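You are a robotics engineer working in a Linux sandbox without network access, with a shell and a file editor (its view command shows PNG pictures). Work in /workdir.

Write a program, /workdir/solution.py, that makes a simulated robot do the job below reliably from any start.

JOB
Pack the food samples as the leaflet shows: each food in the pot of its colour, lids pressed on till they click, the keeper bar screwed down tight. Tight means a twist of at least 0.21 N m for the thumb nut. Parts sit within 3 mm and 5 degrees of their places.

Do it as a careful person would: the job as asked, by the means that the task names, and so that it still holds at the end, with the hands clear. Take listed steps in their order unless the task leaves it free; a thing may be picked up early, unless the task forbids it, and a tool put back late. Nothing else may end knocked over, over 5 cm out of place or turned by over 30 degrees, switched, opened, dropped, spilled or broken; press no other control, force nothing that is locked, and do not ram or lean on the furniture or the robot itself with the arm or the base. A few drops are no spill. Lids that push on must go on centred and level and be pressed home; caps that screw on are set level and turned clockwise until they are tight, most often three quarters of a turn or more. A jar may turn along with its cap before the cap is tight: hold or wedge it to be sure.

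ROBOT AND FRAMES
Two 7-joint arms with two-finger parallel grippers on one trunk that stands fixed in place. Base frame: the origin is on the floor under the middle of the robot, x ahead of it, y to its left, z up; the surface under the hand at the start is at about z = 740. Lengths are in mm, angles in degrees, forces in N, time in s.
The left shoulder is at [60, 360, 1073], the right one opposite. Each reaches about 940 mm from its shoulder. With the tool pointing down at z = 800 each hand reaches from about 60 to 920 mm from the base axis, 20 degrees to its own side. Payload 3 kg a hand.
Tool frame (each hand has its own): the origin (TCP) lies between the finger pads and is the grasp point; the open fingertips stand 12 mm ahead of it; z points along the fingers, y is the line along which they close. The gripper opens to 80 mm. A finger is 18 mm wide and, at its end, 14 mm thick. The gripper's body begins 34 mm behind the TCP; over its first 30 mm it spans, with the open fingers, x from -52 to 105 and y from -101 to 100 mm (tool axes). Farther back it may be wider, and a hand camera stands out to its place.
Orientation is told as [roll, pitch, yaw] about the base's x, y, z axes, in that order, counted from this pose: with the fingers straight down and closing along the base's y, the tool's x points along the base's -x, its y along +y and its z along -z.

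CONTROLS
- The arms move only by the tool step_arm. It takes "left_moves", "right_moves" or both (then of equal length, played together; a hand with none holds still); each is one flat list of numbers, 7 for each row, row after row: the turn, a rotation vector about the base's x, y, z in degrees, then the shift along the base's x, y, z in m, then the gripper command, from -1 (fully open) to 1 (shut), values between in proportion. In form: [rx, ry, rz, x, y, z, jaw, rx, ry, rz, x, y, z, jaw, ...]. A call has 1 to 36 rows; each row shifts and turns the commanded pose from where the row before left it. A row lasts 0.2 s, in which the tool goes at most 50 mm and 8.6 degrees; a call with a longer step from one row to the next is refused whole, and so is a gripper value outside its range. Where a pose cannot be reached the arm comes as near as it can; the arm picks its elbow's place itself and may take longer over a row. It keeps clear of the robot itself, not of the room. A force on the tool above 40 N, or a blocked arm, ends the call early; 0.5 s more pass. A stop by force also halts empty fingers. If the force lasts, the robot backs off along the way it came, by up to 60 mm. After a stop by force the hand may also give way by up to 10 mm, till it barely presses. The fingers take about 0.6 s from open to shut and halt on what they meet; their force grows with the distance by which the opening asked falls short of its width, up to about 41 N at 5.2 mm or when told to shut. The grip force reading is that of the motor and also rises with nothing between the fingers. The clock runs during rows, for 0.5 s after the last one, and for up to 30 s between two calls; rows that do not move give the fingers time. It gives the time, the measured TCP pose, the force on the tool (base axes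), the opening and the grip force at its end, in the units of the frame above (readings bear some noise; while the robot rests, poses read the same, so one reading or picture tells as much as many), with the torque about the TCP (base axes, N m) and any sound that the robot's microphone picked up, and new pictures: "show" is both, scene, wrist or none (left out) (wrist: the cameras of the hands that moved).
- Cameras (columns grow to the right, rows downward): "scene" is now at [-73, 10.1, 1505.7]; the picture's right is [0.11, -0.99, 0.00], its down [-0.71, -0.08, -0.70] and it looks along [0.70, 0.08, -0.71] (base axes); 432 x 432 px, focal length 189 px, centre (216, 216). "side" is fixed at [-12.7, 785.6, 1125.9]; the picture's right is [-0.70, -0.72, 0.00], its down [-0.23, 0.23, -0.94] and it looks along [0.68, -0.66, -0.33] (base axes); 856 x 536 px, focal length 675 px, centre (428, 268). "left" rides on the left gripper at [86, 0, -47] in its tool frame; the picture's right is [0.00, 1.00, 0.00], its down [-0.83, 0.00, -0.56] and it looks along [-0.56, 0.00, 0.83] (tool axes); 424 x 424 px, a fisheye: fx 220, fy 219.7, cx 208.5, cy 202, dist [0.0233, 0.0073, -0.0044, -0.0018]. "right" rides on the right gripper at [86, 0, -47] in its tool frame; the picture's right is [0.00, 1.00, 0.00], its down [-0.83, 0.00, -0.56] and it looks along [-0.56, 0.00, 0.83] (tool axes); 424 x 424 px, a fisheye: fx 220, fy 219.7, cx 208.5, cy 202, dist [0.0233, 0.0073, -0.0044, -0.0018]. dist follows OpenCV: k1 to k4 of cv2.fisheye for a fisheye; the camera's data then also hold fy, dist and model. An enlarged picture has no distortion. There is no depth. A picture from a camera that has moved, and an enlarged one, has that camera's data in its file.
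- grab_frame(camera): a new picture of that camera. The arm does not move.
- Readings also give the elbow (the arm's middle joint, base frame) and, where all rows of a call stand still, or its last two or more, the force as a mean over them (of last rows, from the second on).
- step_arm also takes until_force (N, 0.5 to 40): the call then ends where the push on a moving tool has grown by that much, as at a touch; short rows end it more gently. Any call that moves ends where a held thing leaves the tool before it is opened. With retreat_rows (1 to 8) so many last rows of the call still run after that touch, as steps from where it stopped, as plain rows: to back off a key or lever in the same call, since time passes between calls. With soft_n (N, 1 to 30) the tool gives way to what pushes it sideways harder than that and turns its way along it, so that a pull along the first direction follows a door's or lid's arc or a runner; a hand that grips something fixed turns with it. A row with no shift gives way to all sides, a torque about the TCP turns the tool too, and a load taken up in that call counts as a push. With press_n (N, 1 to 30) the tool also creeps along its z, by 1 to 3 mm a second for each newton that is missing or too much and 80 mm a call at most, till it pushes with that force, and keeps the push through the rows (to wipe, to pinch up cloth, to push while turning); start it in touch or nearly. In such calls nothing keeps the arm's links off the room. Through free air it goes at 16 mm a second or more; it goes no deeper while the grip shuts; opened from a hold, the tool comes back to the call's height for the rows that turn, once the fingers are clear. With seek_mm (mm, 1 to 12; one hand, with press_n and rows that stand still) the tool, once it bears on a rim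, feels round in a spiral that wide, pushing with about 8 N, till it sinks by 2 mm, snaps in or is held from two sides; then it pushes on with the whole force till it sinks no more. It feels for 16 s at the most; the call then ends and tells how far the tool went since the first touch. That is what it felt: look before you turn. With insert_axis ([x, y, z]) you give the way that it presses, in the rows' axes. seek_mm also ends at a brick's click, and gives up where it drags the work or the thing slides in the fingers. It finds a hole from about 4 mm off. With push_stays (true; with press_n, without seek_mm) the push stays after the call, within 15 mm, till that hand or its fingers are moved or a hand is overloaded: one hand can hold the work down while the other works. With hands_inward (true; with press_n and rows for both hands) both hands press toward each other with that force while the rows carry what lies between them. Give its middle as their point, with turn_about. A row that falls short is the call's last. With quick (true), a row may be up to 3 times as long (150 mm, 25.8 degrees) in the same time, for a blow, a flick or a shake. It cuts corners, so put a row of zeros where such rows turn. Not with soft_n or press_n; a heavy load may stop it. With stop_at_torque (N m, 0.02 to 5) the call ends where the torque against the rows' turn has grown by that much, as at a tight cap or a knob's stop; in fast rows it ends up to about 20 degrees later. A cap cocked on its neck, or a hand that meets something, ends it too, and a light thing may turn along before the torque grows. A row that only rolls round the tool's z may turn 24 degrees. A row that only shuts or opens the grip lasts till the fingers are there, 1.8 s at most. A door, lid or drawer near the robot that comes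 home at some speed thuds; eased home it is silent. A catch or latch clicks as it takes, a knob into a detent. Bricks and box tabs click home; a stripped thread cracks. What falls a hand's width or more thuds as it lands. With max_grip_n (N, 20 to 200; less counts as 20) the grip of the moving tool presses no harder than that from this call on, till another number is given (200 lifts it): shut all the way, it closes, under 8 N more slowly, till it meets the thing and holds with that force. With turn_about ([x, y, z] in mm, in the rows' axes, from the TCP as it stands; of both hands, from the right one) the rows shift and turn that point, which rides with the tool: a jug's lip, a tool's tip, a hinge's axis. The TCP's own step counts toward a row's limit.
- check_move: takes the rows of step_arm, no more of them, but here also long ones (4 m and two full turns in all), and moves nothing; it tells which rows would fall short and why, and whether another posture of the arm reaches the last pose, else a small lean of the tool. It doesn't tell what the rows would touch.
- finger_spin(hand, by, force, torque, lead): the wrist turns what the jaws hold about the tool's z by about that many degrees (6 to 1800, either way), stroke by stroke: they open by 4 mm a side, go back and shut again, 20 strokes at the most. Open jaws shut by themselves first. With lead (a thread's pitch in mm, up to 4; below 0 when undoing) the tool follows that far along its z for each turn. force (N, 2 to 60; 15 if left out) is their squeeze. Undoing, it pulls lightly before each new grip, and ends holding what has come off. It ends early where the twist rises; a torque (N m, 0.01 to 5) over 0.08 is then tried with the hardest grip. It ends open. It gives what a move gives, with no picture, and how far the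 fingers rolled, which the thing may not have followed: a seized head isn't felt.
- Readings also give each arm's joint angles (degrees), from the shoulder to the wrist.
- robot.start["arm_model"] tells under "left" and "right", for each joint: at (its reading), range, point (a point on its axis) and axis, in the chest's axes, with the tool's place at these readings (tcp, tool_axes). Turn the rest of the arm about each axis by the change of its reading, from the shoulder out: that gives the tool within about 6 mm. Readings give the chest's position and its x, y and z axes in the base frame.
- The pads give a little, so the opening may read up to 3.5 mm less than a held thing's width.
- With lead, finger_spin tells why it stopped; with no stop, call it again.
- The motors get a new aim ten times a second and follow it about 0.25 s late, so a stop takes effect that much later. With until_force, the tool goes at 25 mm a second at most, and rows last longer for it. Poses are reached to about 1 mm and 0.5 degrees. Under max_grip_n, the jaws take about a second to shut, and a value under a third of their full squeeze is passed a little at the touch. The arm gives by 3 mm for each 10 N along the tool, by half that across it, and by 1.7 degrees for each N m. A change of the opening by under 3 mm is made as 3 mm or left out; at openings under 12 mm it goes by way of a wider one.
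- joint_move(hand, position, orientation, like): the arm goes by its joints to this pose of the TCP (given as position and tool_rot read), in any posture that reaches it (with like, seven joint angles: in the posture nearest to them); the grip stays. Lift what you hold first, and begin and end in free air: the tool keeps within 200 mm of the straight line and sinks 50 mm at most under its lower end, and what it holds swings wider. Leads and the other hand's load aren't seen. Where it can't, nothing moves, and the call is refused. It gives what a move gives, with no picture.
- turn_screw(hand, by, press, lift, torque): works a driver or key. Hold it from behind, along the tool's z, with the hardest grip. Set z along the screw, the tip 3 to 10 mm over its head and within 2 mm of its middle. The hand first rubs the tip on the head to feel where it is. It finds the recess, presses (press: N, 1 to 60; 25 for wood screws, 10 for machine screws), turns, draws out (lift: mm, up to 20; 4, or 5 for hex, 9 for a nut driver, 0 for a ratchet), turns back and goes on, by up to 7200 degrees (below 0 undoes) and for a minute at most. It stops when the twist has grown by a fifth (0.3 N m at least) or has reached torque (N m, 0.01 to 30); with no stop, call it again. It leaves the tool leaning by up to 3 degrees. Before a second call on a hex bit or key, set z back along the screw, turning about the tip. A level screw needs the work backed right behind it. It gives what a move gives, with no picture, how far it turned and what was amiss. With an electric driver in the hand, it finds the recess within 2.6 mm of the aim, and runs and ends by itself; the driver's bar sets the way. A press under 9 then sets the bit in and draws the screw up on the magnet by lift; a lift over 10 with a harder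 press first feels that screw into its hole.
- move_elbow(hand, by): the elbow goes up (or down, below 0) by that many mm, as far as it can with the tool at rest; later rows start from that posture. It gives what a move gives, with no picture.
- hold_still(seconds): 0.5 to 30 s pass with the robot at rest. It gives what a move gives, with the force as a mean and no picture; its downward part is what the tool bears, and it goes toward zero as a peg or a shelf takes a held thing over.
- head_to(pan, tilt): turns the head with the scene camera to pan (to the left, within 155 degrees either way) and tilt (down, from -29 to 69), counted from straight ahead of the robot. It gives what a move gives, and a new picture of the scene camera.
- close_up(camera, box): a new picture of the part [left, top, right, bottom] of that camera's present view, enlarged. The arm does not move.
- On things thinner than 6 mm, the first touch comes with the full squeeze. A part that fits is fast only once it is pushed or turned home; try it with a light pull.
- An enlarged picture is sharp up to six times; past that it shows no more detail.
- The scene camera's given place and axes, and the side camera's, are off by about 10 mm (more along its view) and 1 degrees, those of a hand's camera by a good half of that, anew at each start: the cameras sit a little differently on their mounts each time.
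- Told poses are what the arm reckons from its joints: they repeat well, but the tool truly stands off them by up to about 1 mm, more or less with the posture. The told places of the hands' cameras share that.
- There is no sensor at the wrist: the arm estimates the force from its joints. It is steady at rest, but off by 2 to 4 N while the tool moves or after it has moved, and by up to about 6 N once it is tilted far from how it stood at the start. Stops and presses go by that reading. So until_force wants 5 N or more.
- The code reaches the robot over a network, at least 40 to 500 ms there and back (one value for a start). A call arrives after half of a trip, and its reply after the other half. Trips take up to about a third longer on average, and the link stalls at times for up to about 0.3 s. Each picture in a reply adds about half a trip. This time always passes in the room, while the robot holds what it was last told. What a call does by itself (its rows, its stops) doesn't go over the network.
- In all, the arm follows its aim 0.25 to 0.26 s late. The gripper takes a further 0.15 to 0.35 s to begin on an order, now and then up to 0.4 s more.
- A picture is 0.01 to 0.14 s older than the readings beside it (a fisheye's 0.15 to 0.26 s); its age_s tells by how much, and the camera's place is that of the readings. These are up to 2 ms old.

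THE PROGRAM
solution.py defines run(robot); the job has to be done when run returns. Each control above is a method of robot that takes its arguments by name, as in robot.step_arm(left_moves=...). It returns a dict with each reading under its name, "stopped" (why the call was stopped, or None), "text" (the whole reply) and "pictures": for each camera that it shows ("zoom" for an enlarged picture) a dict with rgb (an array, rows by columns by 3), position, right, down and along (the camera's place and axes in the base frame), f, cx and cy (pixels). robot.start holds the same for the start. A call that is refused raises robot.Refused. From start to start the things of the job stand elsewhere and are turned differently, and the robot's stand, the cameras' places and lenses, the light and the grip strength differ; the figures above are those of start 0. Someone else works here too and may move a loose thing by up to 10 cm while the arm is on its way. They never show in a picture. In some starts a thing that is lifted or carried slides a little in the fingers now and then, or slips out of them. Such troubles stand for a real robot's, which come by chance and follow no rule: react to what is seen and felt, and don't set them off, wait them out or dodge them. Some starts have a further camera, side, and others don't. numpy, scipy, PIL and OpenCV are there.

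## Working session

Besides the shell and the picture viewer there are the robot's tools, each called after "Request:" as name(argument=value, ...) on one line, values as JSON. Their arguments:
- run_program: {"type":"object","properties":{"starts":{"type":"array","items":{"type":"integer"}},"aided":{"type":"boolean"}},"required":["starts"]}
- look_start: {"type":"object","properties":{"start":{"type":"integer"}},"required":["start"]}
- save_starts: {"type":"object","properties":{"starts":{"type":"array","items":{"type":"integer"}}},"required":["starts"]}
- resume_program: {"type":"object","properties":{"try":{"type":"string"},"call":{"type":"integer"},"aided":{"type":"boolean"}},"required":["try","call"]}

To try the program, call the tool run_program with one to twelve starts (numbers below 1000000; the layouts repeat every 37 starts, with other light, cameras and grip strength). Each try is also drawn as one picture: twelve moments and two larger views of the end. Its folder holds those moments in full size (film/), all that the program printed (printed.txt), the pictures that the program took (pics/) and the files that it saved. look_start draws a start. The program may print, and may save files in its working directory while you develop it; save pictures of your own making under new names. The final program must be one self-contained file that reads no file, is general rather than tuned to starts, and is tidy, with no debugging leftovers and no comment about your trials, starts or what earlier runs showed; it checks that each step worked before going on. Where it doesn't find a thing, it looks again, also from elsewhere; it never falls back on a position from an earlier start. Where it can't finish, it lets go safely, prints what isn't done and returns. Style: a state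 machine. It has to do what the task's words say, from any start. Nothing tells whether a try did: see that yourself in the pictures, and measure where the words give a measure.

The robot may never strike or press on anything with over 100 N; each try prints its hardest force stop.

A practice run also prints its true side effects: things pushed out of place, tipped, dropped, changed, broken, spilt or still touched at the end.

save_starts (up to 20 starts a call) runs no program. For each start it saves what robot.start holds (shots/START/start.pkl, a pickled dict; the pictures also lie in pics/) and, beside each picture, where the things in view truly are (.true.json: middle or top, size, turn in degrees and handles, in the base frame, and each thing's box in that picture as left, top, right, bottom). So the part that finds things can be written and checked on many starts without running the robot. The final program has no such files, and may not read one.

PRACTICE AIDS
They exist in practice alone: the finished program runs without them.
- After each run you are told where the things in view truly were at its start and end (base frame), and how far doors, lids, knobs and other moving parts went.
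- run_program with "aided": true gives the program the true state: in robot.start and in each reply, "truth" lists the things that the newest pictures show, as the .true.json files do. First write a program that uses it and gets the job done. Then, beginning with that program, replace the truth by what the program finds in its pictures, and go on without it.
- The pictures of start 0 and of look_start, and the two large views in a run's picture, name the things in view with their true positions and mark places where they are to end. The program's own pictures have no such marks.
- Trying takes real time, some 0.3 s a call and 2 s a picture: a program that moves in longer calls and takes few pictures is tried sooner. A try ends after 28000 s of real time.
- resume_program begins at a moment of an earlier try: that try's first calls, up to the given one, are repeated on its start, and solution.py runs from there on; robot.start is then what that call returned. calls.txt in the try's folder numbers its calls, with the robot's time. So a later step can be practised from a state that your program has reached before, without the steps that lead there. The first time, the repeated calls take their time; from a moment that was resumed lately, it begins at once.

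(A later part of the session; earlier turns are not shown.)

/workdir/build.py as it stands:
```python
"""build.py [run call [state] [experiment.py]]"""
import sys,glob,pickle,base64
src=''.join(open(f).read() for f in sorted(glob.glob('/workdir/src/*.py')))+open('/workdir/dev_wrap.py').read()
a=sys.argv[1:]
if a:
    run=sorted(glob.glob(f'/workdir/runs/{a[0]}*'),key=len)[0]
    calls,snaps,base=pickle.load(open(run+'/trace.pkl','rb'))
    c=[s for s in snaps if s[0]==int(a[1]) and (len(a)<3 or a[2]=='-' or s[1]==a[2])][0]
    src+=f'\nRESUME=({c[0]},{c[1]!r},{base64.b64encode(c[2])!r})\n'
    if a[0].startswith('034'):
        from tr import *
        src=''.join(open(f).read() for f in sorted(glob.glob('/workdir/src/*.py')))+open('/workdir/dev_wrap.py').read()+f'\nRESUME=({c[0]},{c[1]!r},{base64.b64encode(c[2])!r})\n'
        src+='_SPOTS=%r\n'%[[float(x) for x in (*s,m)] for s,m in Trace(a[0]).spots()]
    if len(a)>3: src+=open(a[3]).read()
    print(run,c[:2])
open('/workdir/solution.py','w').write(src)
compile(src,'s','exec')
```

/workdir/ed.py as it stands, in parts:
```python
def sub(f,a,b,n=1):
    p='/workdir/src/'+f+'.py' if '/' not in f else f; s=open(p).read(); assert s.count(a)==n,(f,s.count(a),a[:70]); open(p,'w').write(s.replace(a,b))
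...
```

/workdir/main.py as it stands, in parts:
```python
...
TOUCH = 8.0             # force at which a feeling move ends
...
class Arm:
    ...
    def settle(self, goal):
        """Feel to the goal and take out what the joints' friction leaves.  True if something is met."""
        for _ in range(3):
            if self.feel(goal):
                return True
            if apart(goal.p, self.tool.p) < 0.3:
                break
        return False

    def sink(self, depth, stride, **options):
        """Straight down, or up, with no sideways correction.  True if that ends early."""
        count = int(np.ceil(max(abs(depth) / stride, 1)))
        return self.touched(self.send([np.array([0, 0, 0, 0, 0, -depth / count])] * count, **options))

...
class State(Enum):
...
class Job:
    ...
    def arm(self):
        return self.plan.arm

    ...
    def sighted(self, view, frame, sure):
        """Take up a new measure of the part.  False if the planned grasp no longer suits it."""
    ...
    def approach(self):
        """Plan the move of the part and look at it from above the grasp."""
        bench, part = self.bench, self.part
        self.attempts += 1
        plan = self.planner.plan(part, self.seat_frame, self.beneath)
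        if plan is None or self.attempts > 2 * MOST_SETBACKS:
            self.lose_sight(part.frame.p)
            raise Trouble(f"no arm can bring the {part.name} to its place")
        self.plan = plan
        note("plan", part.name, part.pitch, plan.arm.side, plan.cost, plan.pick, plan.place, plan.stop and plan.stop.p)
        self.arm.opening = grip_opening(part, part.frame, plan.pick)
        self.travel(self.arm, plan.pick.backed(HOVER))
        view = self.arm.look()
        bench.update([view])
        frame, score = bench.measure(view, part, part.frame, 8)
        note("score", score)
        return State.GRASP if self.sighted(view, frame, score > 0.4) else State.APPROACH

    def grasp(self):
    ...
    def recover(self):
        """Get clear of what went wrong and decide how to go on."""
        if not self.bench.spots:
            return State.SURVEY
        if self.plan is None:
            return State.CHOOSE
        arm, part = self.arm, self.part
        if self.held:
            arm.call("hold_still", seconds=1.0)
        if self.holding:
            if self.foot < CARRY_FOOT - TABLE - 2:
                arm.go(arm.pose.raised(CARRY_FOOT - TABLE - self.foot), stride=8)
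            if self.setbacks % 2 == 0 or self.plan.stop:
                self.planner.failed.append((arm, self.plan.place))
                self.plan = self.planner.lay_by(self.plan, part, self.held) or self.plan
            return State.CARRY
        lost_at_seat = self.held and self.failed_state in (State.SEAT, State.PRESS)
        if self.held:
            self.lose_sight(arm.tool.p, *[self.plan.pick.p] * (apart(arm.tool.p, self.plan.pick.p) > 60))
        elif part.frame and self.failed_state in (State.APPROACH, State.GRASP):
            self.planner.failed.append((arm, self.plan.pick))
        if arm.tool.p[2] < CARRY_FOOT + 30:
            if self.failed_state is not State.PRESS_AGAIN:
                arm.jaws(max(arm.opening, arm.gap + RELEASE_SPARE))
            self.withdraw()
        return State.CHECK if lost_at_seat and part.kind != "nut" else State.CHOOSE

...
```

View /workdir/v.png

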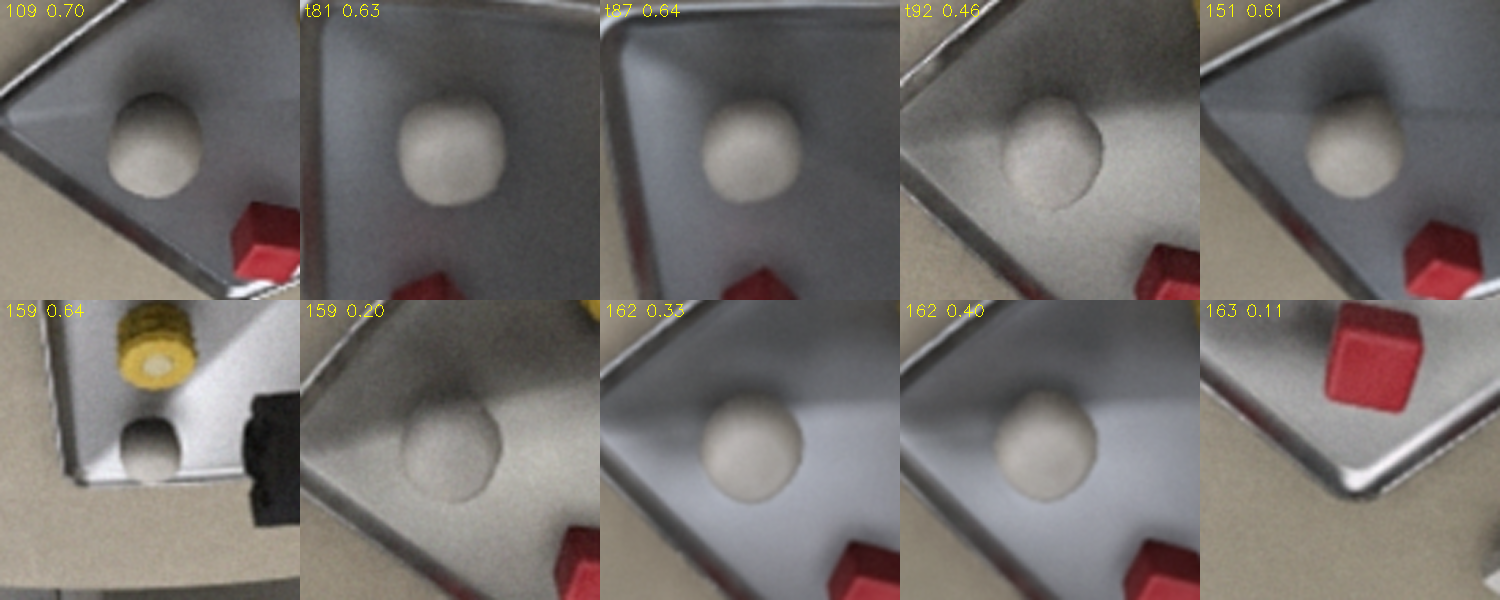

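```bash
cd /workdir && python3 - <<'E'
from ed import *
sub('g_job','elif part.frame and self.failed_state in','elif self.failed_state in')
sub('g_job','''        return State.GRASP if self.sighted(view, frame, score > 0.4) else State.APPROACH
''','''        sure = score > (0.25 if part.kind == "food" else 0.4)
        return State.GRASP if self.sighted(view, frame, sure) else State.APPROACH
''')
sub('g_job','''            for _ in range(3):
                if self.foot - rest > 1.5:
                    arm.sink(self.foot - rest + 3, 1.5, until_force=TOUCH)
''','''            before = np.inf
            while rest + 1.5 < self.foot < before - 0.5:        # the joints' friction may pass for a touch
                before = self.foot
                arm.sink(before - rest + 3, 1.5, until_force=TOUCH)
''')
E
sed -n 36,140p src/c_view.py; sed -n 1,28p src/d_shapes.py; sed -n 42,201p src/d_shapes.py; sed -n '/^class Bench/,/def locate_carrier/p' src/e_bench.py | grep -v -e "^$" | sed -n '8,16p;28,42p'
```

```text
    """A picture of a hand camera, with the means to measure in it."""

    def __init__(self, picture, lens, tool, gap):
        self.lens, self.tool, self.gap = lens, tool, gap
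        self.raw = picture["rgb"].astype(np.float32)
        left, _, right = np.linalg.svd(np.stack([picture[k] for k in ("right", "down", "along")], 1))
        self.told = Frame(np.array(picture["position"], float), left @ right)
        self.focal = np.array([picture["f"], picture.get("fy", picture["f"])])
        self.centre = np.array([picture["cx"], picture["cy"]]) - 0.5
        self.bend = np.array(picture["dist"], float)
        self.refresh()

    def mount(self, error):
        self.eye = self.told @ Frame(error[:3], Rotation.from_rotvec(error[3:6], degrees=True).as_matrix())
        self.scale = self.focal * (1 + error[6] / 100)

    def refresh(self):
        """Take up the lens's present data and mask what the hand itself hides."""
        self.mount(self.lens.error)
        self.clear = np.zeros(self.raw.shape[:2], np.uint8)
        cv2.circle(self.clear, tuple(int(c) for c in self.centre), FISHEYE_RADIUS, 1, -1)
        self.clear[:3] = self.clear[:, :3] = self.clear[:, -3:] = 0
        for low, high in finger_boxes(self.gap):
            self.hide(self.tool.out(lattice(*zip(low, high))))
        body = self.project(self.tool.out(lattice([21], np.linspace(-130, 130, 27), [-33])))
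        height, width = self.clear.shape
        cv2.fillPoly(self.clear, [np.vstack([body, [width, height], [0, height]]).astype(np.int32)], 0)
        self.rgb = self.raw if self.lens.gain is None else self.raw * self.lens.gain
        self.smooth, self.tensors = cv2.GaussianBlur(self.rgb, (0, 0), 0.7), {}
        rgb, seen = self.colours(lattice(np.arange(500, 900, 10), self.eye.p[1] + spread(250, 10), [TABLE]))
        table = rgb[seen & tinted(rgb, "table"), 0]
        if self.lens.gain is not None and len(table) > 100:
            exposure = float(np.clip(np.median(table) / TABLE_COLOUR[0], 0.7, 1.4))
            self.rgb, self.smooth = self.rgb / exposure, self.smooth / exposure

    def paint(self, mask, cloud, value):
        """Fill in the outline of a convex body, with a narrow margin."""
        hull = cv2.convexHull(self.project(cloud).round().astype(np.int32))
        cv2.fillConvexPoly(mask, hull, value)
        cv2.polylines(mask, [hull], True, value, 3)

    def hide(self, cloud):
        self.paint(self.clear, cloud, 0)

    def project(self, points):
        q = self.eye.into(points)
        r = np.maximum(np.hypot(q[..., 0], q[..., 1]), 1e-9)
        angle = np.minimum(np.arctan2(r, q[..., 2]), 1.45)
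        square, k = angle * angle, self.bend
        bent = angle * (1 + square * (k[0] + square * (k[1] + square * (k[2] + square * k[3]))))
        return q[..., :2] * (bent / r)[..., None] * self.scale + self.centre

    @staticmethod
    def read(image, pixels, mode=cv2.INTER_LINEAR):
        grid = pixels.astype(np.float32).reshape(len(pixels), -1, 2)
        return cv2.remap(image, grid, None, mode).reshape(pixels.shape[:-1] + image.shape[2:])

    def sees(self, pixels):
        return self.read(self.clear, pixels, cv2.INTER_NEAREST) > 0

    def shows(self, cloud):
        """Whether this body is near and in plain sight."""
        return self.sees(self.project(cloud)).all() and np.linalg.norm(cloud.mean(0) - self.eye.p) < 450

    def colours(self, points):
        """Colours at these points, and whether each is in sight."""
        pixels = self.project(points)
        return self.read(self.smooth, pixels), self.sees(pixels)

    def directions(self, points, tangents):
        """Pixels of edge points, with the directions along and across the edge."""
        pixels = self.project(points)
        along = unit(self.project(points + 0.3 * tangents) - pixels)
        return pixels, along, along[:, ::-1] * [1, -1]

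    def edge_score(self, points, tangents, shifts, blur):
        """For each shift: how well the picture's edges back these points, and how many are seen."""
        if blur not in self.tensors:
            gy, gx = np.gradient(cv2.GaussianBlur(self.rgb, (0, 0), blur) * blur, axis=(0, 1))
            self.tensors[blur] = np.dstack([(gx * gx).sum(2), (gx * gy).sum(2), (gy * gy).sum(2)])
        _, _, across = self.directions(points, tangents)
        pixels = self.project(points + shifts[:, None])
        tensor, seen = self.read(self.tensors[blur], pixels), self.sees(pixels)
        power = (tensor * np.stack([across[:, 0] ** 2, 2 * across.prod(1), across[:, 1] ** 2], 1)).sum(2)
        rest = tensor[..., 0] + tensor[..., 2] - power
        edge = np.maximum(np.sqrt(np.maximum(power, 0)) - 1.5 * np.sqrt(np.maximum(rest, 0)), 0)
        return (edge / (edge + 7.0) * seen).sum(1), seen.sum(1)

    def edges(self, points, tangents, reach):
        """The nearest clear edge across each point: its pixel, normal and contrast (0: unseen)."""
        pixels, along, across = self.directions(points, tangents)
        offsets = spread(reach + 1.25, 0.25)
        line = pixels[:, None] + across[:, None] * offsets[:, None]
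        profile = sum(self.read(self.smooth, line + along[:, None] * side) for side in (-1, 0, 1)) / 3
        contrast = np.linalg.norm(profile[:, 6:] - profile[:, :-6], axis=2)
        offsets, rows = offsets[3:-3], np.arange(len(points))
        inner = contrast[:, 2:-2]
        peak = (inner >= contrast[:, 1:-3]) & (inner >= contrast[:, 3:-1])
        weight = peak * np.sqrt(inner) * np.exp(-(offsets[2:-2] / reach) ** 2)
        best = weight.argmax(1) + 2
        a, b, c = (contrast[rows, best + k] for k in (-2, 0, 2))
        fine = np.clip(0.25 * (a - c) / np.minimum(a - 2 * b + c, -1e-6), -0.5, 0.5)
        found = pixels + across * (offsets[best] + fine)[:, None]
        return found, across, np.where(self.sees(pixels), np.maximum(b * peak.any(1), 1e-3), 0.0)


# ---------------------------------------------------------------- the parts

NO_EDGES = np.zeros((0, 6))
CARRIER_TOP, WELL_FLOOR, POT_FLOOR, POT_RIM = 24.0, 7.0, 11.0, 52.0      # above the table
LID_SEAT, BAR_SEAT, PIN_TOP, STUD_TOP = 43.0, 56.0, 71.0, 84.0
TRAY_FLOOR, BAR_RESTS = 4.0, 12.0
CARRIER_SIZE = (250.0, 188.0)
WELLS = {"orange": (82, 46), "brown": (0, 46), "white": (-82, 46),
         "red": (82, -46), "green": (0, -46), "yellow": (-82, -46)}


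def lathe(*profile):
    return np.vstack([ring(radius, z, 48) for radius, z in profile])


def lump(length, width, height, power):
    """A rounded box: power 2 is an ellipsoid, higher powers have sharper corners."""
    around, up = np.radians(lattice(np.arange(0, 360, 7.5), np.arange(-82.5, 83, 15))).T
    rays = np.stack([np.cos(up) * np.cos(around), np.cos(up) * np.sin(around), np.sin(up)], 1)
    points = rays / np.linalg.norm(rays, power, axis=1, keepdims=True)
    return (points + UP) * [length / 2, width / 2, height / 2]


def slab(length, width, height):
    return lattice(np.linspace(-length / 2, length / 2, 23), [-width / 2, 0, width / 2], [0, height])



    @property
    def middle(self):
        return (self.hull.min(0) + self.hull.max(0)) / 2

    @property
    def axis(self):
        return turn(0, self.pitch)[:, 2]

    def edges(self, eye, count=56):
        """Its edges as seen from eye, all in its own frame."""
        if not len(self.hull):
            return self.marks
        rays = self.hull - eye
        ahead = unit(np.clip(0, rays.min(0), rays.max(0)))
        shadow = rays @ np.linalg.svd([ahead])[2][1:].T / np.maximum(rays @ ahead, 1.0)[:, None]
        loop = self.hull[cv2.convexHull(shadow.astype(np.float32), returnPoints=False).ravel()]
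        legs = np.roll(loop, -1, 0) - loop
        lengths = np.linalg.norm(np.cross(legs, unit(loop - eye)), axis=1)
        run = (np.arange(count) + 0.5) / count * lengths.sum()
        leg = np.searchsorted(np.cumsum(lengths), run)
        share = 1 - (np.cumsum(lengths)[leg] - run) / lengths[leg]
        silhouette = np.hstack([loop[leg] + share[:, None] * legs[leg], unit(legs[leg])])
        return np.vstack([silhouette, self.marks[unit(eye - self.marks[:, :3]) @ self.axis > 0.2],
                          self.under[unit(eye - self.under[:, :3]) @ self.axis < -0.4]])


@lru_cache(maxsize=None)
def tipped(shape, pitch):
    """The shape of a round part that has fallen: at pitch 90 it lies on its side, at 180 on its head."""
    if not pitch:
        return shape
    axes = turn(0, pitch)
    hull = (shape.hull - shape.middle) @ axes.T
    lift = (shape.hull[:, 2].min() * (pitch == 180) - hull[:, 2].min()) * UP
    hull, body = hull + lift, Frame(lift - axes @ shape.middle, axes)
    marks, under = (np.hstack([body.out(edges[:, :3]), edges[:, 3:] @ axes.T]) for edges in (shape.marks, shape.under))
    skin = shape.skin * [1.08, 1.08, 1] if pitch == 180 else ring(0.3, 0.9, 16) * np.ptp(hull, axis=0)
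    return Shape(hull, marks, skin, 360 * (pitch < 180), pitch, under)


def carrier_marks():
    z = CARRIER_TOP
    marks = [line_edge((x, -90, z), (x, 90, z), 20) for x in (-125, 125)]
    for x, y in WELLS.values():
        side = np.sign(y)
        marks += [ring_edge(25.8, z, 28, (x, y)),
                  line_edge((x - 32, side * 75.5, z), (x + 32, side * 75.5, z), 12)]
        marks += [line_edge((end, side * 78, z), (end, side * 91, z), 4) for end in (x - 33.2, x + 33.2)]
    return np.vstack(marks)


def food_shape(hull, period=0.0):
    return Shape(hull, NO_EDGES, ring(0.28 * np.ptp(hull[:, 1]), 0.85 * hull[:, 2].max(), 16), period)


CARRIER = Shape(np.zeros((0, 3)), carrier_marks(), np.zeros((0, 3)), 360)
POT = Shape(lathe((24.9, 1), (24.9, 43.2)), ring_edge(21.5, 45, 40), np.vstack([ring(7, 45, 6), ring(15, 45, 14)]))
LID = Shape(lathe((28.6, 0.8), (28.6, 12.2)), ring_edge(21, 12.2, 40), ring(24.8, 13, 24),
            under=np.vstack([ring_edge(20.7, 10.8, 40), ring_edge(25.6, 1.0, 12)]))
NUT = Shape(lathe((15, 4), (15, 15.5)), ring_edge(4, 16, 14), ring(9.5, 16, 16))
BAR = Shape(slab(220, 54, 10), np.vstack([ring_edge(4.75, 10, 14, (x, 0)) for x in (-41, 0, 41)]),
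            lattice(np.arange(-90, 91, 30), [-15, 15], [10]), 180)
FOODS = {"orange": ("carrot", food_shape(lathe((13, 2), (13.3, 20.7)))),
         "brown": ("chicken", food_shape(lump(29.5, 24.8, 23.5, 2.75), 180)),
         "white": ("rice", food_shape(lump(30, 30, 24.7, 2.45))),
         "red": ("watermelon", food_shape(lump(23.3, 23.3, 22.5, 13), 90)),
         "green": ("chayote", food_shape(lump(23.4, 23.4, 21.5, 12), 90)),
         "yellow": ("corn", food_shape(lathe((15.2, 2.5), (15.2, 19))))}


# ---------------------------------------------------------------- measuring

Fit = namedtuple("Fit", "frame support count")      # support: share of the seen edge points that agree


def edges_of(view, shape, frame):
    local = shape.edges(frame.into(view.eye.p))
    return local[:, :3], frame.out(local[:, :3]), local[:, 3:] @ frame.axes.T


def nudged(frame, change):
    return frame @ Frame(change[:3], Rotation.from_rotvec(change[3:6], degrees=True).as_matrix())


def best_backed(views, shape, guess, reach, turns=(0.0,), depths=(0.0,), blur=1.0):
    """The frame near the guess at which the shape's edges are best backed by these pictures, and how well."""
    step = 1.2 * blur * min(np.linalg.norm(guess.p - view.eye.p) / view.focal[0] for view in views)
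    shifts = lattice(spread(reach, step), spread(reach, step), depths)
    shifts = shifts[np.hypot(shifts[:, 0], shifts[:, 1]) < reach + step] @ guess.axes.T
    best, found = -1.0, guess
    for angle in turns:
        frame, score = Frame(guess.p, guess.axes @ turn(angle)), 0.0
        for view in views:
            _, points, tangents = edges_of(view, shape, frame)
            backing, seen = view.edge_score(points, tangents, shifts, blur)
            score = score + backing / (seen + 0.3 * len(points)) / len(views)
        if score.max() > best:
            best, found = score.max(), frame.moved(shifts[score.argmax()])
    return found, best


def search(view, *terms, **options):
    return best_backed([view], *terms, **options)[0]


def refine(view, shape, guess, slack, reaches=(2.5, 1.5, 1.5), agree=0.8):
    """Fit the shape's edges to a fraction of a pixel.

    slack: how far it may be off in its own x, y, z, roll, pitch and yaw; 0 keeps that one fixed.
    """
    slack = np.array(slack, float)
    basis, state = np.diag(slack)[slack > 0], np.zeros((slack > 0).sum())
    for reach in reaches:
        local, points, tangents = edges_of(view, shape, nudged(guess, state @ basis))
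        found, normals, contrast = view.edges(points, tangents, reach)
        clear = contrast > 5

        def misses(values):
            pixels = view.project(nudged(guess, values @ basis).out(local[clear]))
            return np.concatenate([((pixels - found[clear]) * normals[clear]).sum(1), 0.3 * values])

        result = least_squares(misses, state, loss="cauchy", f_scale=reach / 4, max_nfev=25)
        state = result.x
    count = int((contrast > 0).sum())
    agreeing = (np.abs(result.fun[:clear.sum()]) < agree).sum()
    return Fit(nudged(guess, state @ basis), agreeing / max(count, 0.3 * len(local)), count)


def calibrate(lens, views, fits):
    """Solve the camera's mounting error from views of the carrier, each with its own fit of it.

    Returns the carrier's frame and the median miss in pixels.
    """
    def carrier(values):
        return Frame.at(values[0], values[1], TABLE, values[2])

    state = np.array([*fits[0].p[:2], fits[0].yaw, *lens.error])
    doubt = np.array([15, 15, 15, 0.7, 0.7, 0.7, 0.4])
    for reach in (2.0, 2.0, 1.5):
        seen = []
        for view, frame in zip(views, fits):
            local, points, tangents = edges_of(view, CARRIER, frame)
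            found, normals, contrast = view.edges(points, tangents, reach)
            seen.append([rows[contrast > 8] for rows in (local, found, normals)])

        def misses(values):
            parts = []
            for view, (local, found, normals) in zip(views, seen):
                view.mount(values[3:])
                parts.append(((view.project(carrier(values).out(local)) - found) * normals).sum(1))
            return np.concatenate(parts + [0.6 * values[3:] / doubt])

        for scale in (4.0, 0.4):
            state = least_squares(misses, state, loss="cauchy", f_scale=scale).x
        miss = float(np.median(np.abs(misses(state))))
        fits = [carrier(state)] * len(views)
    lens.error = state[3:]
    return carrier(state), miss

        self.foods = {c: Part(name, "food", shape, "rice" if c == "white" else c)
                      for c, (name, shape) in FOODS.items()}
        self.lids = [Part("lid", "lid", LID, "blue") for _ in WELLS]
        self.bar = Part("keeper bar", "bar", BAR, "white")
        self.nut = Part("thumb nut", "nut", NUT, "brass")
        self.parts = [*self.pots.values(), *self.foods.values(), *self.lids, self.bar, self.nut]
    def find_furniture(self, views):
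        self.leaflet = find_leaflet(views, *bare_table(views)) or self.leaflet
        self.find_tray(views)
        def uncovered(edges):
            return edges[view.read(covered, view.project(frame.out(edges[:, :3])), cv2.INTER_NEAREST) == 0]
        load = [(part, self.carrier.inverse() @ part.frame) for part in self.parts
                if part.seated and part.kind != "food"]
        for part, seat in sorted(load, key=lambda entry: (-round(entry[1].p[2]), apart(entry[1].p, eye))):
            edges = part.shape.marks if part.kind == "pot" else part.shape.edges(seat.into(eye))
            marks.append(uncovered(np.hstack([seat.out(edges[:, :3]), edges[:, 3:] @ seat.axes.T])))
            view.paint(covered, (frame @ seat).out(part.shape.hull), 1)
        return replace(CARRIER, marks=np.vstack(marks + [uncovered(CARRIER.marks)]))
    def fit_carrier(self, view, reach, swing, blur):
        pixel = np.linalg.norm(self.carrier.out([0, 0, POT_RIM]) - view.eye.p) / view.focal[0]
        frame = search(view, self.loaded_carrier(view, self.carrier), self.carrier, reach,
                       spread(swing, blur), blur=blur)
        shape = self.loaded_carrier(view, frame)
        fit = refine(view, shape, search(view, shape, frame, 2 * blur, (-1, 0, 1)),
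```

```bash
cd /workdir && python3 build.py
```

```text
(no output)
```

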